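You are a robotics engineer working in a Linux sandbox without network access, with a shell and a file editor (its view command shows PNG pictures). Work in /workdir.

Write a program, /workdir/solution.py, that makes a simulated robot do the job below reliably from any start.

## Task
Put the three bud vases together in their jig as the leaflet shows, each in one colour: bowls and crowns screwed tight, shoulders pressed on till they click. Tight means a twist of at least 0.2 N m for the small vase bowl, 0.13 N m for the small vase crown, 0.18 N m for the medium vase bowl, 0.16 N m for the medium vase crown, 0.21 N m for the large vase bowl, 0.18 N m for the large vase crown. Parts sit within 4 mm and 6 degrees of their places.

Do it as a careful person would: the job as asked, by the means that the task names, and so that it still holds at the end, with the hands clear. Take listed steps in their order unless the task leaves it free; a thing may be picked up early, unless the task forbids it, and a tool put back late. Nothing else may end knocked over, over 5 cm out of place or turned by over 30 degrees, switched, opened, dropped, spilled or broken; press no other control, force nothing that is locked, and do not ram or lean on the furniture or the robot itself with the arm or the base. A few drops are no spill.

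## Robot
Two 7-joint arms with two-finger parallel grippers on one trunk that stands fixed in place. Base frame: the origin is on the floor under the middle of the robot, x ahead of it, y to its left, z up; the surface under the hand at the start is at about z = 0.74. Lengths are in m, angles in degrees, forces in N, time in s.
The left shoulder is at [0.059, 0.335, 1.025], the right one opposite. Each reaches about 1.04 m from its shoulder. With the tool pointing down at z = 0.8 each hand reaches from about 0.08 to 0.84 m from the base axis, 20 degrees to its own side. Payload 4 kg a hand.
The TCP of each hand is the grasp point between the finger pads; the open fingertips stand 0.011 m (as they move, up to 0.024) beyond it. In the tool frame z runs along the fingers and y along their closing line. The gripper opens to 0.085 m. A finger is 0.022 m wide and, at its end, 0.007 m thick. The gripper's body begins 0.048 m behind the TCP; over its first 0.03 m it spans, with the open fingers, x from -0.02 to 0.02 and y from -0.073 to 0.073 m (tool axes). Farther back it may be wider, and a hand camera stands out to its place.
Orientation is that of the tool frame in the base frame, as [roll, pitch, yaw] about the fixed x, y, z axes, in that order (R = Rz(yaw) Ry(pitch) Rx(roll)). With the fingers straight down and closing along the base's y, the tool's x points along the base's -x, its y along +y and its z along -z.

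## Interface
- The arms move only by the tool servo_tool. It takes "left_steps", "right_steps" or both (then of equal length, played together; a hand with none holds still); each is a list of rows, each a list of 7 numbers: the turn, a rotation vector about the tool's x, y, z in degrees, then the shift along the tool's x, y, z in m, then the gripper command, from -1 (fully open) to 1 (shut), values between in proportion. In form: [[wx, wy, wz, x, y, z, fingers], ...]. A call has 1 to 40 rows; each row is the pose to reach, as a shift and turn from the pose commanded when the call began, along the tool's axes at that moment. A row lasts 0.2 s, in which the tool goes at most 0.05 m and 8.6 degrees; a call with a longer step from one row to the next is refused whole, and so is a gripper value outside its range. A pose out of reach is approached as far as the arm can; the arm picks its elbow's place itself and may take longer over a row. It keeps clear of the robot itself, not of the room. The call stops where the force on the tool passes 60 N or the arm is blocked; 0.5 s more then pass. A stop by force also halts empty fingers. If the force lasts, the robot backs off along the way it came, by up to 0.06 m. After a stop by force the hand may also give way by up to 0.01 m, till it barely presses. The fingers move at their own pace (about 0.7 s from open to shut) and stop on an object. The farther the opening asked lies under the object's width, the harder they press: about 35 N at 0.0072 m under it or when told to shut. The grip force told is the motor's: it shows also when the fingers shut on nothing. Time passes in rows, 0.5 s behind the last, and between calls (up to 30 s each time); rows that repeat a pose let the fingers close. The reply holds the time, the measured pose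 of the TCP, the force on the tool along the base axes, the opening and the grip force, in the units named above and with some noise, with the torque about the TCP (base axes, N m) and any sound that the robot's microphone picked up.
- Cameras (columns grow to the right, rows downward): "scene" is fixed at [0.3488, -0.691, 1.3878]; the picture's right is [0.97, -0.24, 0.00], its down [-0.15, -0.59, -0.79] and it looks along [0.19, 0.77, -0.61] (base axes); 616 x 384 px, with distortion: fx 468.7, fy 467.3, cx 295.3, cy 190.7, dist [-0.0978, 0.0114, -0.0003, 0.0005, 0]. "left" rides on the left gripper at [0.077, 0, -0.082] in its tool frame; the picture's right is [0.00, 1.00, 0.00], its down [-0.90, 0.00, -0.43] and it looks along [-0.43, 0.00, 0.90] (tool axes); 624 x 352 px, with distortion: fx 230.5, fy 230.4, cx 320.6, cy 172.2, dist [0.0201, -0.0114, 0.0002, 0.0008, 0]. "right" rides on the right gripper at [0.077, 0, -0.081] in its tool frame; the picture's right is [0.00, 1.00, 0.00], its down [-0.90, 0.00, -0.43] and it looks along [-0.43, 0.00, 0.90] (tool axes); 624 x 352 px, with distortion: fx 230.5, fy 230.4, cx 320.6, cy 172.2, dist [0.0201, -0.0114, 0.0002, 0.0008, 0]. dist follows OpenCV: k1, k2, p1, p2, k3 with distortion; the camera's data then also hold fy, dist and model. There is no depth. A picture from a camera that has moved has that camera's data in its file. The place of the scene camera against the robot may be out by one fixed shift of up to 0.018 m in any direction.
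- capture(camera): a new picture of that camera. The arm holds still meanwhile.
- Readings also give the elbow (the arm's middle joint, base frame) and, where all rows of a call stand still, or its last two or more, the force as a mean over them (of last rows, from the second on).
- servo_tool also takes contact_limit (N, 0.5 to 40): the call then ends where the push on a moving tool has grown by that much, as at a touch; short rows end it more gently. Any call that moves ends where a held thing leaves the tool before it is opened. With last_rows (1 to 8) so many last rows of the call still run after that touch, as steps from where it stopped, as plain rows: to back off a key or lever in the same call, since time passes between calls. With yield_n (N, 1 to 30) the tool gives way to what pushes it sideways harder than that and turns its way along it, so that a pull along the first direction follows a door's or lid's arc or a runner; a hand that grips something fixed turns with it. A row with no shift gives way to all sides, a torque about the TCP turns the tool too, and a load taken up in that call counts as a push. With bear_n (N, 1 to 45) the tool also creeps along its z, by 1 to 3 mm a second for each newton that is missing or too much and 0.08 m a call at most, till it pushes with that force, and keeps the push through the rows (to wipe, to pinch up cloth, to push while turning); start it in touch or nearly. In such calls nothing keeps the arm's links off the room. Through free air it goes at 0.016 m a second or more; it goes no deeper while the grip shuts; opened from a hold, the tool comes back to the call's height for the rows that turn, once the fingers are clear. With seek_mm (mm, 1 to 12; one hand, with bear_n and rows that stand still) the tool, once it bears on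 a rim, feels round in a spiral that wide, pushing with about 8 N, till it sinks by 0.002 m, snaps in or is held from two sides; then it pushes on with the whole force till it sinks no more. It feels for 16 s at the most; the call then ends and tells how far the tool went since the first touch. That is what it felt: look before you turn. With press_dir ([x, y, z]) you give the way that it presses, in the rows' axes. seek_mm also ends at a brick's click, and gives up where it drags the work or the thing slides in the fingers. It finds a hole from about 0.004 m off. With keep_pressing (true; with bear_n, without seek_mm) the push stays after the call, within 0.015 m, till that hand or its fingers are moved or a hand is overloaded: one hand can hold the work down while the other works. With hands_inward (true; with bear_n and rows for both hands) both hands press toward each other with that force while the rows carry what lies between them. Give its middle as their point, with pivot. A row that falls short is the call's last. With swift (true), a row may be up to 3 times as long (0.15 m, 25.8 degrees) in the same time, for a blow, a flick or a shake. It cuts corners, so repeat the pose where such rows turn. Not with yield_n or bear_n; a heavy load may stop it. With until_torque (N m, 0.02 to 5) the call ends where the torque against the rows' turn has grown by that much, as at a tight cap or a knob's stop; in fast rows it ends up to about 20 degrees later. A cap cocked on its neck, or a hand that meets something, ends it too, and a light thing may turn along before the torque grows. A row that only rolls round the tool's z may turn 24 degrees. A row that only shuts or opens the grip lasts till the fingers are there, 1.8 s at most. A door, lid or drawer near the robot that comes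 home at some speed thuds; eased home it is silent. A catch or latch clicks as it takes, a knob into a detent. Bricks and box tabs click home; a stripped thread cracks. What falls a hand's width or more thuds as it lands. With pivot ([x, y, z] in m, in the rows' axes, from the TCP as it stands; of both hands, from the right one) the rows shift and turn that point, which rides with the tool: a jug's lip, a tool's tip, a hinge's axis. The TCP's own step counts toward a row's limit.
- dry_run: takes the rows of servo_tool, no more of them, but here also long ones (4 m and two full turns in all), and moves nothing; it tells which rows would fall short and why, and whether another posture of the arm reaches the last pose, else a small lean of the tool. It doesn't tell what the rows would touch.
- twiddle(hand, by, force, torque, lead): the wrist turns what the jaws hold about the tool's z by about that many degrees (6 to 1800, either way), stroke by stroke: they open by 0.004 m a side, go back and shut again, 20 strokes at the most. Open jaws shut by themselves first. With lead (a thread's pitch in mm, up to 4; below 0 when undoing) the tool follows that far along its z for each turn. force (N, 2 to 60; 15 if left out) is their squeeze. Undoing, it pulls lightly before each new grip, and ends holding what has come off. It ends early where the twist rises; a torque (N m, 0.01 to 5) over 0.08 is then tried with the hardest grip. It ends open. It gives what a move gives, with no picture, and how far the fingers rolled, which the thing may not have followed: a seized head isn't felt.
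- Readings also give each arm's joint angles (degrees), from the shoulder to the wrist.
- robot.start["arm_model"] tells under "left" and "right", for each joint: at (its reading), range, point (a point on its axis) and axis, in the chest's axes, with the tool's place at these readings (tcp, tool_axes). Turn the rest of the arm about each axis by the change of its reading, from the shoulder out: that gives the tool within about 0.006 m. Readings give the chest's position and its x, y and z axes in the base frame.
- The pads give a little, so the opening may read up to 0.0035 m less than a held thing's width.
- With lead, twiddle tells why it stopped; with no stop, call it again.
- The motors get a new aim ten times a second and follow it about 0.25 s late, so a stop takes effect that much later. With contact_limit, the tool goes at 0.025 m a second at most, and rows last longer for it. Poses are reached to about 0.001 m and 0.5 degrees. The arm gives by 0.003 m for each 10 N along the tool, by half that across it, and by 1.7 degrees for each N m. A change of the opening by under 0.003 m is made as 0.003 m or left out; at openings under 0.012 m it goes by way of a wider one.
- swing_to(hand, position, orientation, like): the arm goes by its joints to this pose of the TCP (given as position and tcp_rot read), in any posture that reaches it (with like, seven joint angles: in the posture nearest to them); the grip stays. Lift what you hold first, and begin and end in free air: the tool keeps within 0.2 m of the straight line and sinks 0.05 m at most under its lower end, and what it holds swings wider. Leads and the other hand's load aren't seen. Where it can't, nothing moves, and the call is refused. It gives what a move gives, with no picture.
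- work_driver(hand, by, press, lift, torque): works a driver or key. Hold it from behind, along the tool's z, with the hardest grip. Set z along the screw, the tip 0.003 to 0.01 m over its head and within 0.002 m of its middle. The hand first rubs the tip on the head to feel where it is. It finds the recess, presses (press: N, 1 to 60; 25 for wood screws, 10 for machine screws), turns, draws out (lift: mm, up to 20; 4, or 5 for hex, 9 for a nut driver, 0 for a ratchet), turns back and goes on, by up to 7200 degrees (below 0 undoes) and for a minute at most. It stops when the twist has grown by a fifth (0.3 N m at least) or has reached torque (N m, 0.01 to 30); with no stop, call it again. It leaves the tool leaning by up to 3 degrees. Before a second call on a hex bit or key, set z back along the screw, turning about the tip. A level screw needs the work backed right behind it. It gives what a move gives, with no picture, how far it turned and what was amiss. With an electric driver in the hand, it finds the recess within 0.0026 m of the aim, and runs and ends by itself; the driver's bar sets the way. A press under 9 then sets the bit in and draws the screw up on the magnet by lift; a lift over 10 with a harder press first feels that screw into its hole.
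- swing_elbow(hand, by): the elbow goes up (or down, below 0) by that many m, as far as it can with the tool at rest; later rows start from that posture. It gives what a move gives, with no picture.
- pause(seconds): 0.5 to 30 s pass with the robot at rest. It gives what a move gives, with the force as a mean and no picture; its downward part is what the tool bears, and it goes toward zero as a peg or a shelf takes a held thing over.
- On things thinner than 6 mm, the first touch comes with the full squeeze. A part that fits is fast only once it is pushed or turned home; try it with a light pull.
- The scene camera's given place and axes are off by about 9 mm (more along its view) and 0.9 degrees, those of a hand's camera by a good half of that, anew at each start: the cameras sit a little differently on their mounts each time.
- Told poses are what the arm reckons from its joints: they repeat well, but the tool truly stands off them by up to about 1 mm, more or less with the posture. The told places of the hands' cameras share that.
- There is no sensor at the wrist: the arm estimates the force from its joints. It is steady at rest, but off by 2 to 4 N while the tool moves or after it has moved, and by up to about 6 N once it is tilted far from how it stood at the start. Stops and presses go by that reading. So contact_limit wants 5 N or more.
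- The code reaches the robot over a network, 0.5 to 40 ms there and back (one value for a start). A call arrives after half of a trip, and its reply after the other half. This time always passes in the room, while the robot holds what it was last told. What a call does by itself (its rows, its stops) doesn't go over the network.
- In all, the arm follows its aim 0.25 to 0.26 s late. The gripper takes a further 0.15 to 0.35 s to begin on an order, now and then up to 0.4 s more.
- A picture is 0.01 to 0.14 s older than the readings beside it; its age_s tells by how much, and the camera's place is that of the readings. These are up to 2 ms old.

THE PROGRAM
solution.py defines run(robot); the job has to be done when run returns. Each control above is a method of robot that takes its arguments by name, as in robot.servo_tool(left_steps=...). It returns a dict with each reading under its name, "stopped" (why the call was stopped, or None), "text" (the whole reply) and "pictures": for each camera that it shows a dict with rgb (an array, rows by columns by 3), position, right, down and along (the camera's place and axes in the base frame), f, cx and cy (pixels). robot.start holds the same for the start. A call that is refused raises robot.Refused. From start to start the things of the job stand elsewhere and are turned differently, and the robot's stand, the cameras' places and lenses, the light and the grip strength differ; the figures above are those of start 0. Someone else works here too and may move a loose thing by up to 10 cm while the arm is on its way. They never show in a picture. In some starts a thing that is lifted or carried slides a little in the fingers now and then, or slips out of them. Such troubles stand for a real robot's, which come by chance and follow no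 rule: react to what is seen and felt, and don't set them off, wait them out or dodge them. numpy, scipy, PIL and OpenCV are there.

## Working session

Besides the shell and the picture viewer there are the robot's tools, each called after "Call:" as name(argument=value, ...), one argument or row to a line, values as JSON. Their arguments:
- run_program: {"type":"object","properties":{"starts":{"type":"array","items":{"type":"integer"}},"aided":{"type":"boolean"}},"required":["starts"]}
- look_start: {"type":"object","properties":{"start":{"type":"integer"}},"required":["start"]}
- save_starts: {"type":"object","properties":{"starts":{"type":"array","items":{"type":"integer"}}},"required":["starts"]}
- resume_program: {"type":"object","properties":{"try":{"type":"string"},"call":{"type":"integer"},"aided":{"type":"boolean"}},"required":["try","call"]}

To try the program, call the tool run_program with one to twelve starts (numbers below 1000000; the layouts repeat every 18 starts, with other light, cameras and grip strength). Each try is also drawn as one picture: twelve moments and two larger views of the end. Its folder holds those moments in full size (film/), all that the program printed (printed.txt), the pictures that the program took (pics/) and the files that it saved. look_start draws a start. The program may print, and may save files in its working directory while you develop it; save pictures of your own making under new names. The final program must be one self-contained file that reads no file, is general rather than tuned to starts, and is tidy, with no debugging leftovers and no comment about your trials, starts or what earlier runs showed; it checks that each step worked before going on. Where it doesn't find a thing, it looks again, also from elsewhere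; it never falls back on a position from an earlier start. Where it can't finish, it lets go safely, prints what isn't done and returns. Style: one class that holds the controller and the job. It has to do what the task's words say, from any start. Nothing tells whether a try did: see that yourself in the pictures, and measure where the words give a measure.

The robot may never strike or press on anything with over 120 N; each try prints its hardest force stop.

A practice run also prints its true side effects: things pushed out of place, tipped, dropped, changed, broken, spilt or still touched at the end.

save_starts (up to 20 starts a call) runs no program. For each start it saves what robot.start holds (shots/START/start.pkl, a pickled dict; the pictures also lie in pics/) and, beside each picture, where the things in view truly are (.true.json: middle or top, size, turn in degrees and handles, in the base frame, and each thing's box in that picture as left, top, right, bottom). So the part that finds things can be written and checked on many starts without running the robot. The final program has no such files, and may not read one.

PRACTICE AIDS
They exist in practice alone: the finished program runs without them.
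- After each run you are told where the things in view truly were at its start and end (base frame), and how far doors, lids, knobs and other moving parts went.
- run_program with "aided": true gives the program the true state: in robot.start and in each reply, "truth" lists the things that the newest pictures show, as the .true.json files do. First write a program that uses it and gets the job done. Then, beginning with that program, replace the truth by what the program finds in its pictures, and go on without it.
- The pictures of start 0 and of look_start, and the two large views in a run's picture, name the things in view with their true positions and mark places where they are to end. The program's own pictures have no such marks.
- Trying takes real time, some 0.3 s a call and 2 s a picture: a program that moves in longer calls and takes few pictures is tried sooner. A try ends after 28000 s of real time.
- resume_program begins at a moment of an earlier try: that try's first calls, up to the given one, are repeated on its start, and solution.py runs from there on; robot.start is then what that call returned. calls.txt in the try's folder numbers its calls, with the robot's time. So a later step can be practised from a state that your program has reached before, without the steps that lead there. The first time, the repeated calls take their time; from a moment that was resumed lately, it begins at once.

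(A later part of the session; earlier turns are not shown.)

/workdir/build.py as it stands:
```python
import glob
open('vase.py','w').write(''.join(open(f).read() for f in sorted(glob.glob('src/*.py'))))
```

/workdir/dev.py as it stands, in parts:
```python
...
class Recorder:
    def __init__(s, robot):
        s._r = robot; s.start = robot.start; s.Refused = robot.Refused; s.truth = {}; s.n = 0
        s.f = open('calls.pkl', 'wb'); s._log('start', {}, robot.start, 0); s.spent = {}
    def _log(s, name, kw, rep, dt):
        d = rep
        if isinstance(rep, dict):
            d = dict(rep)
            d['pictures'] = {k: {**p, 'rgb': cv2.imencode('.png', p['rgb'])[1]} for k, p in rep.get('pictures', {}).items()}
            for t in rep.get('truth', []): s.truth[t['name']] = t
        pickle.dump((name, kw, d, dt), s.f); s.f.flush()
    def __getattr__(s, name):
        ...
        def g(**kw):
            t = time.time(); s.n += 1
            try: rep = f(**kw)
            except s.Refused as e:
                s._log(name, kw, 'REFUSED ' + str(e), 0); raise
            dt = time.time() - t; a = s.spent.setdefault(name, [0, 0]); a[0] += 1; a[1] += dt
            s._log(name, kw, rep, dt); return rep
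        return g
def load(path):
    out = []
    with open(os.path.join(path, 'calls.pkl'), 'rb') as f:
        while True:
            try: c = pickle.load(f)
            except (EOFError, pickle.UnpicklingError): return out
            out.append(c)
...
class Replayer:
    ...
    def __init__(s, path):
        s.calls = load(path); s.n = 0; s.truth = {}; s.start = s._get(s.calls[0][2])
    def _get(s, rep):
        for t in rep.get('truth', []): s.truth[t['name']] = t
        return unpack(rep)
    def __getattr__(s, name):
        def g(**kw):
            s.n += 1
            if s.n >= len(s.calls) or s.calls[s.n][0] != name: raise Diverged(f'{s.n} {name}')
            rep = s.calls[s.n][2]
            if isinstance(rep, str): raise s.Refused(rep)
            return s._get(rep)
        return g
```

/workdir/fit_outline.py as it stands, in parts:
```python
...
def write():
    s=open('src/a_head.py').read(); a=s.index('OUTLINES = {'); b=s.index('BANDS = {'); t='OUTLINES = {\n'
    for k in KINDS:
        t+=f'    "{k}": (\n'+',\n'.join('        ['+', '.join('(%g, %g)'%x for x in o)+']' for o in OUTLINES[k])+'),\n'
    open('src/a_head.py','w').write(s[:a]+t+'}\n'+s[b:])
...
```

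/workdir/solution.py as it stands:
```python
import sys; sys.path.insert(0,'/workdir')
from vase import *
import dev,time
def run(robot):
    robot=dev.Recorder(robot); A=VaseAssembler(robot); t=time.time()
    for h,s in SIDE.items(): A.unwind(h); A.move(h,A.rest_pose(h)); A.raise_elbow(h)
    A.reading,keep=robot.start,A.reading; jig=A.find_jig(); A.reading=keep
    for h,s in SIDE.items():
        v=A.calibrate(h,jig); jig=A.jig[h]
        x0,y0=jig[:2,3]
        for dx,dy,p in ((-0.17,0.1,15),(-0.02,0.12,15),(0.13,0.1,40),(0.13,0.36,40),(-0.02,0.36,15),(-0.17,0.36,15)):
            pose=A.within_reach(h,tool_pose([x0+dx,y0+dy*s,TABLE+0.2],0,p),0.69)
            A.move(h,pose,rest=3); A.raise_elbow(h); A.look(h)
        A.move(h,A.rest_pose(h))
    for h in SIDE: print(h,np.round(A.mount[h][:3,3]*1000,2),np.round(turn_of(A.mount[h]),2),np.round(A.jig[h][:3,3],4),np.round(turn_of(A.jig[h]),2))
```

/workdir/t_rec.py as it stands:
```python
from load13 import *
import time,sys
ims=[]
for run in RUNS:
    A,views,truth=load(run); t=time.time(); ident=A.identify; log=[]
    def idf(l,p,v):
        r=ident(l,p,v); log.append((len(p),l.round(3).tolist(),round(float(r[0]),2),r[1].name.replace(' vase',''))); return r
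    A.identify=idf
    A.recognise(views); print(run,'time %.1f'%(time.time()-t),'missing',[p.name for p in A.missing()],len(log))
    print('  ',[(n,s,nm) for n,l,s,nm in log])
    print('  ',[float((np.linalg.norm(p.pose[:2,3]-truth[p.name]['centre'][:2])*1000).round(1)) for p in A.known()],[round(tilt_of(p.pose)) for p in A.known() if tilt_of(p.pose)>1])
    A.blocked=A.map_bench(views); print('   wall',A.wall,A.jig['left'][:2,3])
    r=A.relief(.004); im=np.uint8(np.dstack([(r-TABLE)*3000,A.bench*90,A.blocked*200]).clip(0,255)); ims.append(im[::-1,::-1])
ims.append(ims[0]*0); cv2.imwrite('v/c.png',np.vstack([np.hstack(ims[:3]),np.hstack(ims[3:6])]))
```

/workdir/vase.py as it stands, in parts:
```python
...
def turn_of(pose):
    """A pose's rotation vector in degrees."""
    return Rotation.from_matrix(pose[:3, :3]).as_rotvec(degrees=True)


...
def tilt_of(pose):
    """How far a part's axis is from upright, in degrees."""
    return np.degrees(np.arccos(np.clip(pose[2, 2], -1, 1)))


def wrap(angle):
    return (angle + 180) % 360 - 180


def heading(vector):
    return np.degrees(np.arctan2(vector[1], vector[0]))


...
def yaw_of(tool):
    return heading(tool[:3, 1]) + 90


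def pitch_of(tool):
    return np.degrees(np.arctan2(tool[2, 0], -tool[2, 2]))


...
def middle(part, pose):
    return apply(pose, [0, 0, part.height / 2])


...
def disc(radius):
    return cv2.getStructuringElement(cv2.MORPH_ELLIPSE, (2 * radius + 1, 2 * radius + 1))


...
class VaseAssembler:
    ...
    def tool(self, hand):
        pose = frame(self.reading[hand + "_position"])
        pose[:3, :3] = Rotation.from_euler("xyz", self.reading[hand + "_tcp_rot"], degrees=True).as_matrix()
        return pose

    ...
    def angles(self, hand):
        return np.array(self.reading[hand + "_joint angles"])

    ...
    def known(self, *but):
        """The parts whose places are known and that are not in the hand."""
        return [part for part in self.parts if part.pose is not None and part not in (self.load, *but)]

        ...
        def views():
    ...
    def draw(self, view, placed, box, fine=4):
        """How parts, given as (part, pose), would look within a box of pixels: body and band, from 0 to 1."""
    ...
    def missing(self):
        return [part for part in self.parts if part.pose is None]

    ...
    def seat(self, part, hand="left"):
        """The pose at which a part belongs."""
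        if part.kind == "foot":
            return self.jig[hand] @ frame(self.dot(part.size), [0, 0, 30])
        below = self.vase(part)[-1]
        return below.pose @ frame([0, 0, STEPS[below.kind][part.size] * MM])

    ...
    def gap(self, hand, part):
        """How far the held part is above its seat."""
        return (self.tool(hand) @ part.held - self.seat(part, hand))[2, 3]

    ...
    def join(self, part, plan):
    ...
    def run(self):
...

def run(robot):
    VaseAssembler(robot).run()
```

```bash
cd /workdir
cat > devlog.py <<'E'
"""Development only: the assembler with a log that compares its beliefs with the truth (when aided)."""
import time, traceback, numpy as np, dev
def make(V):
    globals().update({k:v for k,v in vars(V).items() if not k.startswith('__')})
    def sh(p): return p.name.replace(' vase','')
    def r(x,n=1): return np.round(np.asarray(x,float),n).tolist()
    def extra(rep): return [l[:230] for l in rep['text'].split('\n') if not l.startswith(('left_','right_','chest','time_s','left joints','right joints','stops so far','hardest'))]
    class L(V.VaseAssembler):
        def log(s,*a): print('%6.1f #%d'%(s.reading['time_s'],s.robot.n),*a,flush=True)
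        def err(s,part,pose):
            t=s.robot.truth.get(part.name)
            if not t: return ''
            e='err%s tilt %s'%(r((middle(part,pose)-t['centre'])*1000),t.get('tilt'))
            if part.kind=='foot': e+=' dyaw %.1f'%((heading(pose[:3,0])-t['yaw']+30)%60-30)
            return e
        def fit(s,placed,*a,**k):
            s.last=super().fit(placed,*a,**k); return s.last
        def recognise(s,views):
            t=time.time(); m=s.missing(); old=[p.pose for p in s.parts]; super().recognise(views)
            s.log('recognise',len(views),'views %.0fs'%(time.time()-t),'missing',[sh(p) for p in s.missing()],'moved',[sh(p) for p,o in zip(s.parts,old) if o is not None and p.pose is not None and np.linalg.norm(o[:3,3]-p.pose[:3,3])>.004])
            if len(m)<5:
                for p in m:
                    if p.pose is not None: s.log('   found',sh(p),r(p.pose[:3,3],3),'tilt %.0f'%tilt_of(p.pose),s.err(p,p.pose))
            else: s.log('   jig',r(s.jig['left'][:2,3],4),r(s.jig['right'][:2,3],4),'wall %.3f'%s.wall,'tilted',[sh(p) for p in s.known() if tilt_of(p.pose)>1])
        def confirm(s,part,view):
            s.last=(None,None)
            try: d=super().confirm(part,view)
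            except RuntimeError: s.log('   confirm LOST',s.last[1]); raise
            s.log('   confirm %.2f'%(s.last[1] or 0),r(d[:2]*1000),s.err(part,part.pose),'w %.4f'%view.width); return d
        def pick(s,part,plan):
            s.log('PICK',sh(part),plan.hand,r(plan.tool[:3,3],3),'yaw %.0f pitch %.0f->%.0f'%(wrap(yaw_of(plan.tool)),pitch_of(plan.tool),plan.pitch),'w',plan.width,'to',r(plan.goal[:2,3],2) if hasattr(plan,'goal') else 'seat')
            return super().pick(part,plan)
        def check_grip(s,view):
            part,pose=view.load[0]
            try: super().check_grip(view)
            finally:
                m,l=s.last; d=np.linalg.inv(view.tool)@m@view.tool
                s.log('   grip %.2f'%(l or 0),'shift',r(view.tool[:3,:3].T@(m@pose-pose)[:3,3]*1000),'turn',r(turn_of(d)),s.err(part,pose))
        def measure(s,parts,views):
            o=parts[-1].pose; l=super().measure(parts,views); s.log('   measure %.2f'%(l or 0),r((parts[-1].pose-o)[:2,3]*1000),s.err(parts[-1],parts[-1].pose)); return l
        def servo(s,hand,poses,**o):
            part=s.load
            try: return super().servo(hand,poses,**o)
            finally:
                e=extra(s.reading); near=part is not None and np.linalg.norm((s.tool(hand)@part.held-s.seat(part,hand))[:2,3])<.01
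                if (o and (near or e)) or e: s.log('   servo',o,'gap %.1f'%(s.gap(hand,part)*1000) if near else '','F',s.reading[hand+'_force'],e)
                if hand=='left': s.tight=min(getattr(s,'tight',1),s.wall-s.reading['left_elbow'][1])
        def screw(s,hand,part):
            try: return super().screw(hand,part)
            finally:
                for t in s.robot.twiddles: s.log('   twiddle',t['time_s'],extra(t))
                s.robot.twiddles.clear()
        def check_joint(s,hand,part):
            try: super().check_joint(hand,part)
            finally: s.log('   joint %.2f'%(s.last[1] or 0))
        def square_up(s,hand):
            q=s.angles(hand); super().square_up(hand)
            if (q!=s.angles(hand)).any(): s.log('   square_up',hand,r(q,0),r(s.angles(hand),0),extra(s.reading))
    return L
def main(robot,V):
    robot=dev.Recorder(robot); t=time.time(); A=make(V)(robot)
    try: A.run()
    except Exception: traceback.print_exc(); print(traceback.format_exc())
    A.log('END real %.0fs cpu %.0fs elbow-wall %.3f'%(time.time()-t,time.process_time(),getattr(A,'tight',1)),{k:(v[0],round(v[1])) for k,v in robot.spent.items()})
E
python3 - <<'E'
s=open('dev.py').read()
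s=s.replace("s.truth = {}; s.n = 0\n        s.f","s.truth = {}; s.n = 0; s.twiddles = []\n        s.f")
s=s.replace("            s._log(name, kw, rep, dt); return rep","            if name == 'twiddle': s.twiddles.append(rep)\n            s._log(name, kw, rep, dt); return rep")
s=s.replace("s.calls = load(path); s.n = 0; s.truth = {};","s.calls = load(path); s.n = 0; s.truth = {}; s.twiddles = []; s.spent = {};")
s=s.replace("            return s._get(rep)\n        return g","            if name == 'twiddle': s.twiddles.append(rep)\n            return s._get(rep)\n        return g")
open('dev.py','w').write(s)
E
cat > mkdev.py <<'E'
"""solution.py = the program plus (dev only) a log that goes to log.txt"""
import sys
exec(open('build.py').read())
s=open('vase.py').read()
if 'final' not in sys.argv:
    s=s[:s.index('def run(robot):')]+'''def run(robot):
    import sys, contextlib; sys.path.insert(0, '/workdir'); import devlog
    with open('log.txt', 'w') as f, contextlib.redirect_stdout(f):
        devlog.main(robot, SimpleNamespace(**globals()))
    print(''.join(l for l in open('log.txt') if l.startswith(('stopped', 'not joined', 'all three')) or 'END' in l or 'Error' in l))
'''
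open('solution.py','w').write(s)
E
python3 mkdev.py
```

```text
(no output)
```

Call:
run_program(
  starts=[0,3,13],
  aided=true,
)

```text
start 0: the program ran to its end; ended at 419 s after 263 calls; force stops 0; side effects: none; picture: runs/014_start0/film.png
truly, at the start (base frame, m): small vase foot middle [0.601, 0.28, 0.768], turned -175.0 degrees; small vase stem middle [0.731, 0.115, 0.75], turned -30.0 degrees; medium vase foot middle [0.451, 0.522, 0.771], turned 143.0 degrees; medium vase stem middle [0.401, 0.209, 0.751], turned -35.0 degrees; large vase foot middle [0.605, 0.516, 0.774], turned 167.0 degrees; large vase stem middle [0.699, 0.312, 0.753], turned -122.0 degrees; small vase bowl middle [0.584, -0.223, 0.757], turned -63.0 degrees; small vase shoulder middle [0.328, -0.147, 0.759], turned 110.0 degrees; small vase crown middle [0.424, 0.275, 0.754], turned -124.0 degrees; medium vase bowl middle [0.736, -0.286, 0.759], turned -36.0 degrees; medium vase shoulder middle [0.644, 0.111, 0.762], turned -32.0 degrees; medium vase crown middle [0.47, -0.264, 0.755], turned 97.0 degrees; large vase bowl middle [0.394, 0.105, 0.761], turned -100.0 degrees; large vase shoulder middle [0.714, -0.013, 0.764], turned 160.0 degrees; large vase crown middle [0.85, 0.382, 0.757], turned -146.0 degrees
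truly, at the end (base frame, m): small vase foot middle [0.504, 0.345, 0.768], turned -150.0 degrees; medium vase foot middle [0.451, 0.522, 0.771], turned 143.0 degrees; medium vase stem middle [0.401, 0.209, 0.751], turned -35.0 degrees; small vase bowl middle [0.584, -0.223, 0.757], turned -63.0 degrees; small vase shoulder middle [0.328, -0.147, 0.759], turned 110.0 degrees; small vase crown middle [0.424, 0.275, 0.754], turned -124.0 degrees; medium vase bowl middle [0.736, -0.286, 0.759], turned -36.0 degrees; medium vase crown middle [0.47, -0.264, 0.755], turned 97.0 degrees; large vase bowl middle [0.394, 0.105, 0.761], turned -100.0 degrees; large vase shoulder middle [0.714, -0.013, 0.764], turned 160.0 degrees
stopped: gave up on the small vase foot
not joined: small vase foot, medium vase foot, large vase foot, small vase stem, medium vase stem, large vase stem, small vase bowl, medium vase bowl, large vase bowl, small vase shoulder, medium vase shoulder, large vase shoulder, small vase crown, medium vase crown, large vase crown
 418.8 #263 END real 534s cpu 25s elbow-wall 0.157 {'servo_tool': (181, 398), 'swing_to': (3, 7), 'capture': (79, 97)}

start 3: the program ran to its end; ended at 457 s after 302 calls; force stops 0; side effects: none; picture: runs/014_start3/film.png
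truly, at the start (base frame, m): small vase foot middle [0.533, 0.241, 0.768], turned 79.0 degrees; small vase stem middle [0.732, 0.117, 0.75], turned -147.0 degrees; medium vase foot middle [0.513, 0.436, 0.771], turned -102.0 degrees; medium vase stem middle [0.619, 0.479, 0.751], turned -95.0 degrees; large vase foot middle [0.389, 0.063, 0.774], turned 174.0 degrees; large vase stem middle [0.728, -0.074, 0.753], turned -44.0 degrees; small vase bowl middle [0.398, -0.251, 0.757], turned -163.0 degrees; small vase shoulder middle [0.641, -0.306, 0.759], turned 144.0 degrees; small vase crown middle [0.649, 0.15, 0.754], turned -83.0 degrees; medium vase bowl middle [0.556, -0.231, 0.759], turned 168.0 degrees; medium vase shoulder middle [0.665, 0.021, 0.762], turned 97.0 degrees; medium vase crown middle [0.838, -0.277, 0.755], turned -45.0 degrees; large vase bowl middle [0.722, -0.182, 0.761], turned -70.0 degrees; large vase shoulder middle [0.402, -0.153, 0.764], turned -128.0 degrees; large vase crown middle [0.695, 0.286, 0.757], turned -126.0 degrees
truly, at the end (base frame, m): small vase foot middle [0.448, 0.264, 0.768], turned 81.0 degrees; medium vase foot middle [0.513, 0.436, 0.771], turned -102.0 degrees; large vase foot middle [0.389, 0.063, 0.774], turned 174.0 degrees; small vase bowl middle [0.398, -0.251, 0.757], turned -163.0 degrees; small vase shoulder middle [0.641, -0.306, 0.759], turned 144.0 degrees; small vase crown middle [0.649, 0.15, 0.754], turned -83.0 degrees; medium vase bowl middle [0.556, -0.231, 0.759], turned 168.0 degrees; medium vase crown middle [0.838, -0.277, 0.755], turned -45.0 degrees; large vase bowl middle [0.722, -0.182, 0.761], turned -70.0 degrees; large vase shoulder middle [0.402, -0.153, 0.764], turned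 -128.0 degrees; large vase crown middle [0.695, 0.286, 0.757], turned -126.0 degrees
stopped: gave up on the small vase foot
not joined: small vase foot, medium vase foot, large vase foot, small vase stem, medium vase stem, large vase stem, small vase bowl, medium vase bowl, large vase bowl, small vase shoulder, medium vase shoulder, large vase shoulder, small vase crown, medium vase crown, large vase crown
 456.6 #302 END real 586s cpu 38s elbow-wall 0.154 {'servo_tool': (207, 416), 'swing_to': (5, 14), 'capture': (90, 112)}

start 13: the program ran to its end; ended at 473 s after 278 calls; force stops 0; side effects: none; picture: runs/014_start13/film.png
truly, at the start (base frame, m): small vase foot middle [0.746, 0.118, 0.768], turned 81.0 degrees; small vase stem middle [0.401, 0.01, 0.75], turned 68.0 degrees; medium vase foot middle [0.45, 0.124, 0.771], turned -5.0 degrees; medium vase stem middle [0.643, -0.029, 0.751], turned 7.0 degrees; large vase foot middle [0.705, 0.244, 0.774], turned 30.0 degrees; large vase stem middle [0.691, -0.017, 0.753], turned -142.0 degrees; small vase bowl middle [0.436, -0.425, 0.757], turned -90.0 degrees; small vase shoulder middle [0.665, -0.097, 0.759], turned 2.0 degrees; small vase crown middle [0.764, 0.041, 0.754], turned 164.0 degrees; medium vase bowl middle [0.742, -0.253, 0.759], turned 5.0 degrees; medium vase shoulder middle [0.769, -0.177, 0.762], turned 80.0 degrees; medium vase crown middle [0.56, -0.33, 0.755], turned -178.0 degrees; large vase bowl middle [0.604, -0.417, 0.761], turned 138.0 degrees; large vase shoulder middle [0.764, -0.377, 0.764], turned 138.0 degrees; large vase crown middle [0.572, 0.195, 0.757], turned 21.0 degrees
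truly, at the end (base frame, m): small vase foot middle [0.841, 0.161, 0.768], turned 72.0 degrees; small vase stem middle [0.401, 0.01, 0.75], turned 68.0 degrees; medium vase foot middle [0.45, 0.124, 0.771], turned -5.0 degrees; medium vase stem middle [0.643, -0.029, 0.751], turned 7.0 degrees; large vase foot middle [0.705, 0.244, 0.774], turned 30.0 degrees; large vase stem middle [0.691, -0.017, 0.753], turned -142.0 degrees; small vase bowl middle [0.436, -0.425, 0.757], turned -90.0 degrees; small vase shoulder middle [0.665, -0.097, 0.759], turned 2.0 degrees; small vase crown middle [0.764, 0.041, 0.754], turned 164.0 degrees; medium vase bowl middle [0.742, -0.253, 0.759], turned 5.0 degrees; medium vase crown middle [0.56, -0.33, 0.755], turned -178.0 degrees; large vase bowl middle [0.604, -0.417, 0.761], turned 138.0 degrees; large vase shoulder middle [0.764, -0.377, 0.764], turned 138.0 degrees; large vase crown middle [0.572, 0.195, 0.757], turned 21.0 degrees
stopped: gave up on the small vase foot
not joined: small vase foot, medium vase foot, large vase foot, small vase stem, medium vase stem, large vase stem, small vase bowl, medium vase bowl, large vase bowl, small vase shoulder, medium vase shoulder, large vase shoulder, small vase crown, medium vase crown, large vase crown
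 472.6 #278 END real 569s cpu 46s elbow-wall 0.129 {'servo_tool': (173, 385), 'swing_to': (4, 10), 'capture': (101, 121)}
```

```bash
cd /workdir; head -45 runs/014_start0/log.txt | cut -c1-220; head -22 runs/014_start3/log.txt | cut -c1-220; head -30 runs/014_start13/log.txt | cut -c1-220
```

```text
   5.8 #2    square_up left [33.0, 20.0, 29.0, 89.0, -10.0, 73.0, 21.0] [12.0, 20.0, -0.0, 88.0, -0.0, 72.0, 11.0] []
  10.7 #4    square_up right [-4.0, 22.0, -27.0, 83.0, 10.0, 77.0, 16.0] [13.0, 20.0, -1.0, 84.0, 0.0, 76.0, 25.0] []
  51.5 #29    square_up left [-47.0, 14.0, -38.0, 95.0, 9.0, 74.0, 8.0] [-18.0, 10.0, -1.0, 96.0, 0.0, 74.0, 17.0] []
  89.1 #51 recognise 22 views 23s missing [] moved []
  89.1 #51    jig [0.5111, 0.08] [0.5118, 0.0796] wall 0.844 tilted []
  89.1 #51 PICK small foot left [0.6, 0.28, 0.8] yaw -6 pitch 0->0 w 0.005 to seat
 111.4 #54    confirm 0.86 [-0.4, 0.4] err[-1.1, 0.5, -0.6] tilt 0 dyaw -0.3 w 0.0304
 115.0 #57    confirm 0.90 [0.2, -0.4] err[-0.9, 0.1, -0.6] tilt 0 dyaw -0.0 w 0.0304
 120.9 #63    confirm 0.88 [-0.1, 1.1] err[-1.0, 0.2, -0.6] tilt 0 dyaw -0.2 w 0.0048
 124.4 #65    grip 0.84 shift [-5.7, -0.0, -0.3] turn [0.0, -16.7, -2.7] err[-1.3, -0.2, -0.1] tilt 0 dyaw -0.3
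setback: the small vase foot has slid in the fingers
 130.8 #67    servo {'contact_limit': 6}  F [0.4, -1.4, 2.4] ["stopped in row 13 (left hand): the force on the tool changed by as much as was asked; the commanded pose now lies on the row's line, as far along as the tool
 132.5 #68 PICK small foot left [0.579, 0.306, 0.8] yaw -3 pitch 0->0 w 0.005 to seat
 134.1 #70    confirm 0.86 [0.2, -0.0] err[-0.8, -0.3, -0.6] tilt 0 dyaw -0.9 w 0.0300
 138.1 #73    confirm 0.90 [0.0, 0.0] err[-0.7, -0.3, -0.6] tilt 0 dyaw -0.1 w 0.0300
 144.0 #79    confirm 0.88 [-0.1, -0.3] err[-0.9, 0.4, -0.6] tilt 0 dyaw 0.1 w 0.0048
 147.2 #81    grip 0.84 shift [-5.9, -0.5, -1.4] turn [-0.0, -17.1, -3.3] err[-1.0, -0.4, -0.6] tilt 0 dyaw -0.1
setback: the small vase foot has slid in the fingers
 153.8 #83    servo {'contact_limit': 6}  F [-0.3, -1.3, 2.6] ["stopped in row 14 (left hand): the force on the tool changed by as much as was asked; the commanded pose now lies on the row's line, as far along as the too
 155.5 #84 PICK small foot left [0.579, 0.305, 0.8] yaw -3 pitch 0->0 w 0.005 to seat
 157.1 #86    confirm 0.85 [0.3, -0.0] err[-0.5, 0.5, -0.6] tilt 0 dyaw 0.6 w 0.0300
 161.1 #89    confirm 0.90 [-0.2, -0.0] err[-0.7, 0.5, -0.6] tilt 0 dyaw 0.5 w 0.0300
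 166.8 #95    confirm 0.88 [-0.1, -0.1] err[-0.8, 0.4, -0.6] tilt 0 dyaw -0.2 w 0.0048
 170.3 #97    grip 0.84 shift [-5.2, -0.4, -1.8] turn [0.0, -16.7, -2.1] err[-1.0, -0.8, -0.6] tilt 0 dyaw -0.2
setback: the small vase foot has slid in the fingers
 176.7 #99    servo {'contact_limit': 6}  F [-1.0, 0.7, 2.2] ["stopped in row 13 (left hand): the force on the tool changed by as much as was asked; the commanded pose now lies on the row's line, as far along as the tool
 178.3 #100 PICK small foot left [0.58, 0.306, 0.8] yaw -3 pitch 0->0 w 0.005 to seat
 179.8 #102    confirm 0.85 [0.1, 0.1] err[-1.1, 0.0, -0.6] tilt 0 dyaw 0.5 w 0.0300
 183.8 #105    confirm 0.90 [-0.2, -0.0] err[-1.2, -0.0, -0.6] tilt 0 dyaw 0.5 w 0.0300
 189.6 #111    confirm 0.88 [-0.2, 0.7] err[-1.5, -0.3, -0.6] tilt 0 dyaw 0.1 w 0.0048
 192.8 #113    grip 0.85 shift [-5.2, 0.2, -1.2] turn [-0.0, -16.7, -2.8] err[-2.0, -0.2, 0.2] tilt 0 dyaw -0.1
setback: the small vase foot has slid in the fingers
 199.0 #115    servo {'contact_limit': 6}  F [-0.1, -0.9, 1.7] ["stopped in row 13 (left hand): the force on the tool changed by as much as was asked; the commanded pose now lies on the row's line, as far along as the to
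 200.7 #116 PICK small foot left [0.58, 0.305, 0.8] yaw -3 pitch 0->0 w 0.005 to seat
 202.3 #118    confirm 0.86 [0.3, -0.2] err[-0.8, 0.3, -0.6] tilt 0 dyaw 0.4 w 0.0300
 206.3 #121    confirm 0.90 [-0.1, 0.0] err[-0.8, 0.3, -0.6] tilt 0 dyaw 0.3 w 0.0300
 212.0 #127    confirm 0.88 [-0.2, 0.0] err[-1.0, 0.4, -0.6] tilt 0 dyaw 0.2 w 0.0048
 215.5 #129    grip 0.84 shift [-5.8, -0.1, -1.6] turn [-0.0, -17.1, -1.4] err[-0.8, -0.4, 0.1] tilt 0 dyaw 0.8
setback: the small vase foot has slid in the fingers
 221.3 #131    servo {'contact_limit': 6}  F [-0.9, 0.0, 2.4] ["stopped in row 10 (left hand): the force on the tool changed by as much as was asked; the commanded pose now lies on the row's line, as far along as the too
 223.0 #132 PICK small foot left [0.579, 0.305, 0.8] yaw -3 pitch 0->0 w 0.005 to seat
 224.6 #134    confirm 0.84 [-0.1, 0.0] err[-0.7, 0.4, -0.6] tilt 0 dyaw 0.0 w 0.0300
 228.6 #137    confirm 0.90 [0.1, -0.2] err[-0.5, 0.2, -0.6] tilt 0 dyaw 0.8 w 0.0300
 234.3 #143    confirm 0.88 [-0.2, 0.8] err[-0.7, -0.0, -0.6] tilt 0 dyaw 0.1 w 0.0048
 237.6 #145    grip 0.84 shift [-5.5, -0.5, -2.9] turn [0.0, -18.1, -2.5] err[-0.6, -0.2, -0.8] tilt 0 dyaw -0.1
   6.6 #2    square_up left [42.0, 18.0, 46.0, 87.0, -13.0, 81.0, 24.0] [9.0, 15.0, -0.0, 86.0, -0.0, 79.0, 10.0] []
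  50.3 #28    square_up left [-42.0, 12.0, -40.0, 97.0, 8.0, 73.0, 1.0] [-10.0, 9.0, -1.0, 98.0, 0.0, 73.0, 10.0] []
  87.0 #50 recognise 22 views 31s missing ['small stem'] moved []
  87.0 #50    jig [0.5112, 0.0306] [0.5114, 0.0304] wall 0.624 tilted []
 116.1 #52    square_up right [-51.0, 15.0, -41.0, 95.0, 10.0, 74.0, 8.0] [-19.0, 11.0, 0.0, 96.0, -0.0, 74.0, 19.0] []
 137.1 #66    square_up left [-61.0, 20.0, -68.0, 97.0, 19.0, 76.0, -11.0] [-19.0, 9.0, -11.0, 98.0, 2.0, 73.0, 8.0] []
 153.6 #78 recognise 12 views 5s missing [] moved []
 153.6 #78    found small stem [0.732, 0.117, 0.74] tilt 0 err[-0.3, 0.4, -0.4] tilt 0
 153.6 #78 PICK small foot left [0.532, 0.241, 0.8] yaw -11 pitch 0->0 w 0.005 to seat
 163.7 #80    square_up right [-59.0, 18.0, -53.0, 94.0, 14.0, 75.0, 3.0] [-23.0, 11.0, -6.0, 96.0, 1.0, 74.0, 17.0] []
 167.0 #82    confirm 0.88 [-0.6, 0.3] err[-1.7, 0.0, -0.6] tilt 0 dyaw 0.4 w 0.0303
 170.5 #85    confirm 0.90 [0.2, 0.2] err[-1.4, 0.3, -0.6] tilt 0 dyaw -1.2 w 0.0303
 176.3 #91    confirm 0.88 [-0.3, -0.3] err[-1.7, 0.9, -0.6] tilt 0 dyaw -0.9 w 0.0048
 178.9 #93    grip 0.84 shift [-4.9, -0.3, -2.0] turn [0.0, -15.5, -0.7] err[-1.2, 0.1, -0.3] tilt 0 dyaw -0.9
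setback: the small vase foot has slid in the fingers
 184.2 #95    servo {'contact_limit': 6}  F [2.3, 0.8, 1.5] ["stopped in row 12 (left hand): the force on the tool changed by as much as was asked; the commanded pose now lies on the row's line, as far along as the tool 
 185.7 #96 PICK small foot left [0.447, 0.264, 0.8] yaw -10 pitch 0->0 w 0.005 to seat
 187.1 #98    confirm 0.87 [0.4, 0.0] err[-1.6, 0.6, -0.6] tilt 0 dyaw 0.0 w 0.0300
 190.9 #101    confirm 0.90 [-0.0, 0.0] err[-1.6, 0.7, -0.6] tilt 0 dyaw -0.7 w 0.0300
 196.5 #107    confirm 0.89 [0.2, 0.3] err[-1.4, 1.0, -0.6] tilt 0 dyaw -0.5 w 0.0048
 199.1 #109    grip 0.84 shift [-4.8, 0.6, -2.7] turn [0.0, -15.7, -0.2] err[-1.1, 0.6, -0.3] tilt 0 dyaw -0.1
setback: the small vase foot has slid in the fingers
   5.6 #2    square_up left [54.0, 29.0, 29.0, 80.0, -14.0, 74.0, 13.0] [36.0, 28.0, -0.0, 79.0, 0.0, 73.0, 1.0] []
  11.0 #4    square_up right [18.0, 16.0, 40.0, 83.0, -10.0, 84.0, -14.0] [-11.0, 14.0, 0.0, 82.0, -0.0, 84.0, -25.0] []
  83.0 #50 recognise 22 views 26s missing [] moved []
  83.0 #50    jig [0.5614, -0.119] [0.5615, -0.1202] wall 0.479 tilted []
  83.0 #50 PICK small foot left [0.744, 0.12, 0.8] yaw -18 pitch 10->10 w 0.005 to [0.63, 0.11]
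 106.8 #52    square_up right [-64.0, 20.0, -56.0, 92.0, 17.0, 77.0, 5.0] [-27.0, 13.0, -5.0, 93.0, 1.0, 75.0, 21.0] []
 110.7 #54    confirm LOST -0.121037245
setback: the small vase foot is not where it was
 122.5 #60 recognise 3 views 0s missing [] moved []
 122.5 #60    found small foot [0.84, 0.153, 0.74] tilt 0 err[-0.2, 1.2, -0.6] tilt 0 dyaw 0.1
 122.5 #60 PICK small foot left [0.834, 0.155, 0.799] yaw -13 pitch 25->25 w 0.005 to [0.63, 0.11]
 126.4 #62    confirm 0.80 [0.6, 1.0] err[0.3, 2.2, -0.6] tilt 0 dyaw 3.1 w 0.0305
 130.1 #65    confirm 0.84 [-0.6, -0.8] err[-0.3, 1.4, -0.6] tilt 0 dyaw -1.0 w 0.0305
 135.7 #71    confirm LOST None
setback: the small vase foot is not where it was
 150.0 #78 recognise 3 views 2s missing [] moved []
 150.0 #78    found small foot [0.84, 0.154, 0.74] tilt 0 err[-0.1, 1.1, -0.6] tilt 0 dyaw -0.6
 150.0 #78 PICK small foot left [0.834, 0.155, 0.799] yaw -13 pitch 25->25 w 0.005 to [0.63, 0.11]
 155.2 #80    confirm 0.82 [0.5, 0.3] err[0.4, 1.4, -0.6] tilt 0 dyaw 1.9 w 0.0297
 158.9 #83    confirm 0.86 [-0.3, -0.2] err[0.1, 1.2, -0.6] tilt 0 dyaw -1.4 w 0.0297
 164.5 #89    confirm LOST None
setback: the small vase foot is not where it was
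 178.8 #96 recognise 3 views 4s missing [] moved []
 178.8 #96    found small foot [0.84, 0.155, 0.74] tilt 0 err[-1.2, 0.7, -0.6] tilt 0 dyaw -1.0
 178.8 #96 PICK small foot left [0.834, 0.156, 0.799] yaw -13 pitch 25->25 w 0.005 to [0.63, 0.11]
 185.7 #98    confirm 0.81 [0.7, 0.4] err[-0.5, 1.1, -0.6] tilt 0 dyaw 2.0 w 0.0300
 189.4 #101    confirm 0.84 [-0.2, -0.5] err[-0.8, 0.7, -0.6] tilt 0 dyaw -0.9 w 0.0300
 195.0 #107    confirm LOST None
setback: the small vase foot is not where it was
 209.3 #114 recognise 3 views 2s missing [] moved []
```

```bash
cd /workdir; cat > rp.py <<'E'
"""replay a run offline; collects views. usage: from rp import *; A,views=replay(run, until_call)"""
import vase,dev,devlog,contextlib,io,sys
from vase import *
np.set_printoptions(precision=3,suppress=True,linewidth=170)
def replay(run,until=10**9,quiet=True):
    R=dev.Replayer(run); R.calls=R.calls[:until+1]; L=devlog.make(vase); views={}
    class K(L):
        def look(s,h):
            v=super().look(h); views[R.n]=v; v.truth=dict(R.truth); return v
    A=K(R)
    try:
        with contextlib.redirect_stdout(io.StringIO() if quiet else sys.stdout): A.run()
    except dev.Diverged as e: print('diverged',e)
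    return A,views
def tile(v,A=None,placed=None,crop=None,f=1.5):
    m=np.dstack([v.body]*3)*0.6; m=m*(1-v.bands.max(2,keepdims=True))+v.bands; m[~v.clear]*=.5; m[~v.clear]+=(0,.15,.15); m[v.table&(v.body<.1)&(v.free>0)]+=.12
    a=np.uint8(np.clip(v.rgb,0,255)); b=np.uint8(np.clip(m*255,0,255))
    if placed:
        d=A.draw(v,placed,(0,0,624,352),2)[...,0]>.5; e=d^(cv2.erode(np.uint8(d),disc(1))>0); b[e]=(255,0,255)
    if crop: a,b=[x[crop[1]:crop[3],crop[0]:crop[2]] for x in (a,b)]
    return cv2.resize(np.hstack([a,b])[...,::-1],None,fx=f,fy=f)
E
cat > t1.py <<'E'
from rp import *
A,V=replay('runs/014_start0',66); p=A.parts[0]; print(list(V))
cv2.imwrite('v/c.png',np.vstack([tile(V[n],A,[(p,V[n].tool@p.held)]) for n in (63,65)]+[tile(V[n]) for n in list(V)[8:10]]))
E
python3 t1.py
```

```text
diverged 67 servo_tool
[7, 9, 11, 13, 15, 17, 19, 21, 23, 25, 27, 31, 33, 35, 37, 39, 41, 43, 45, 47, 49, 51, 54, 57, 63, 65]
```

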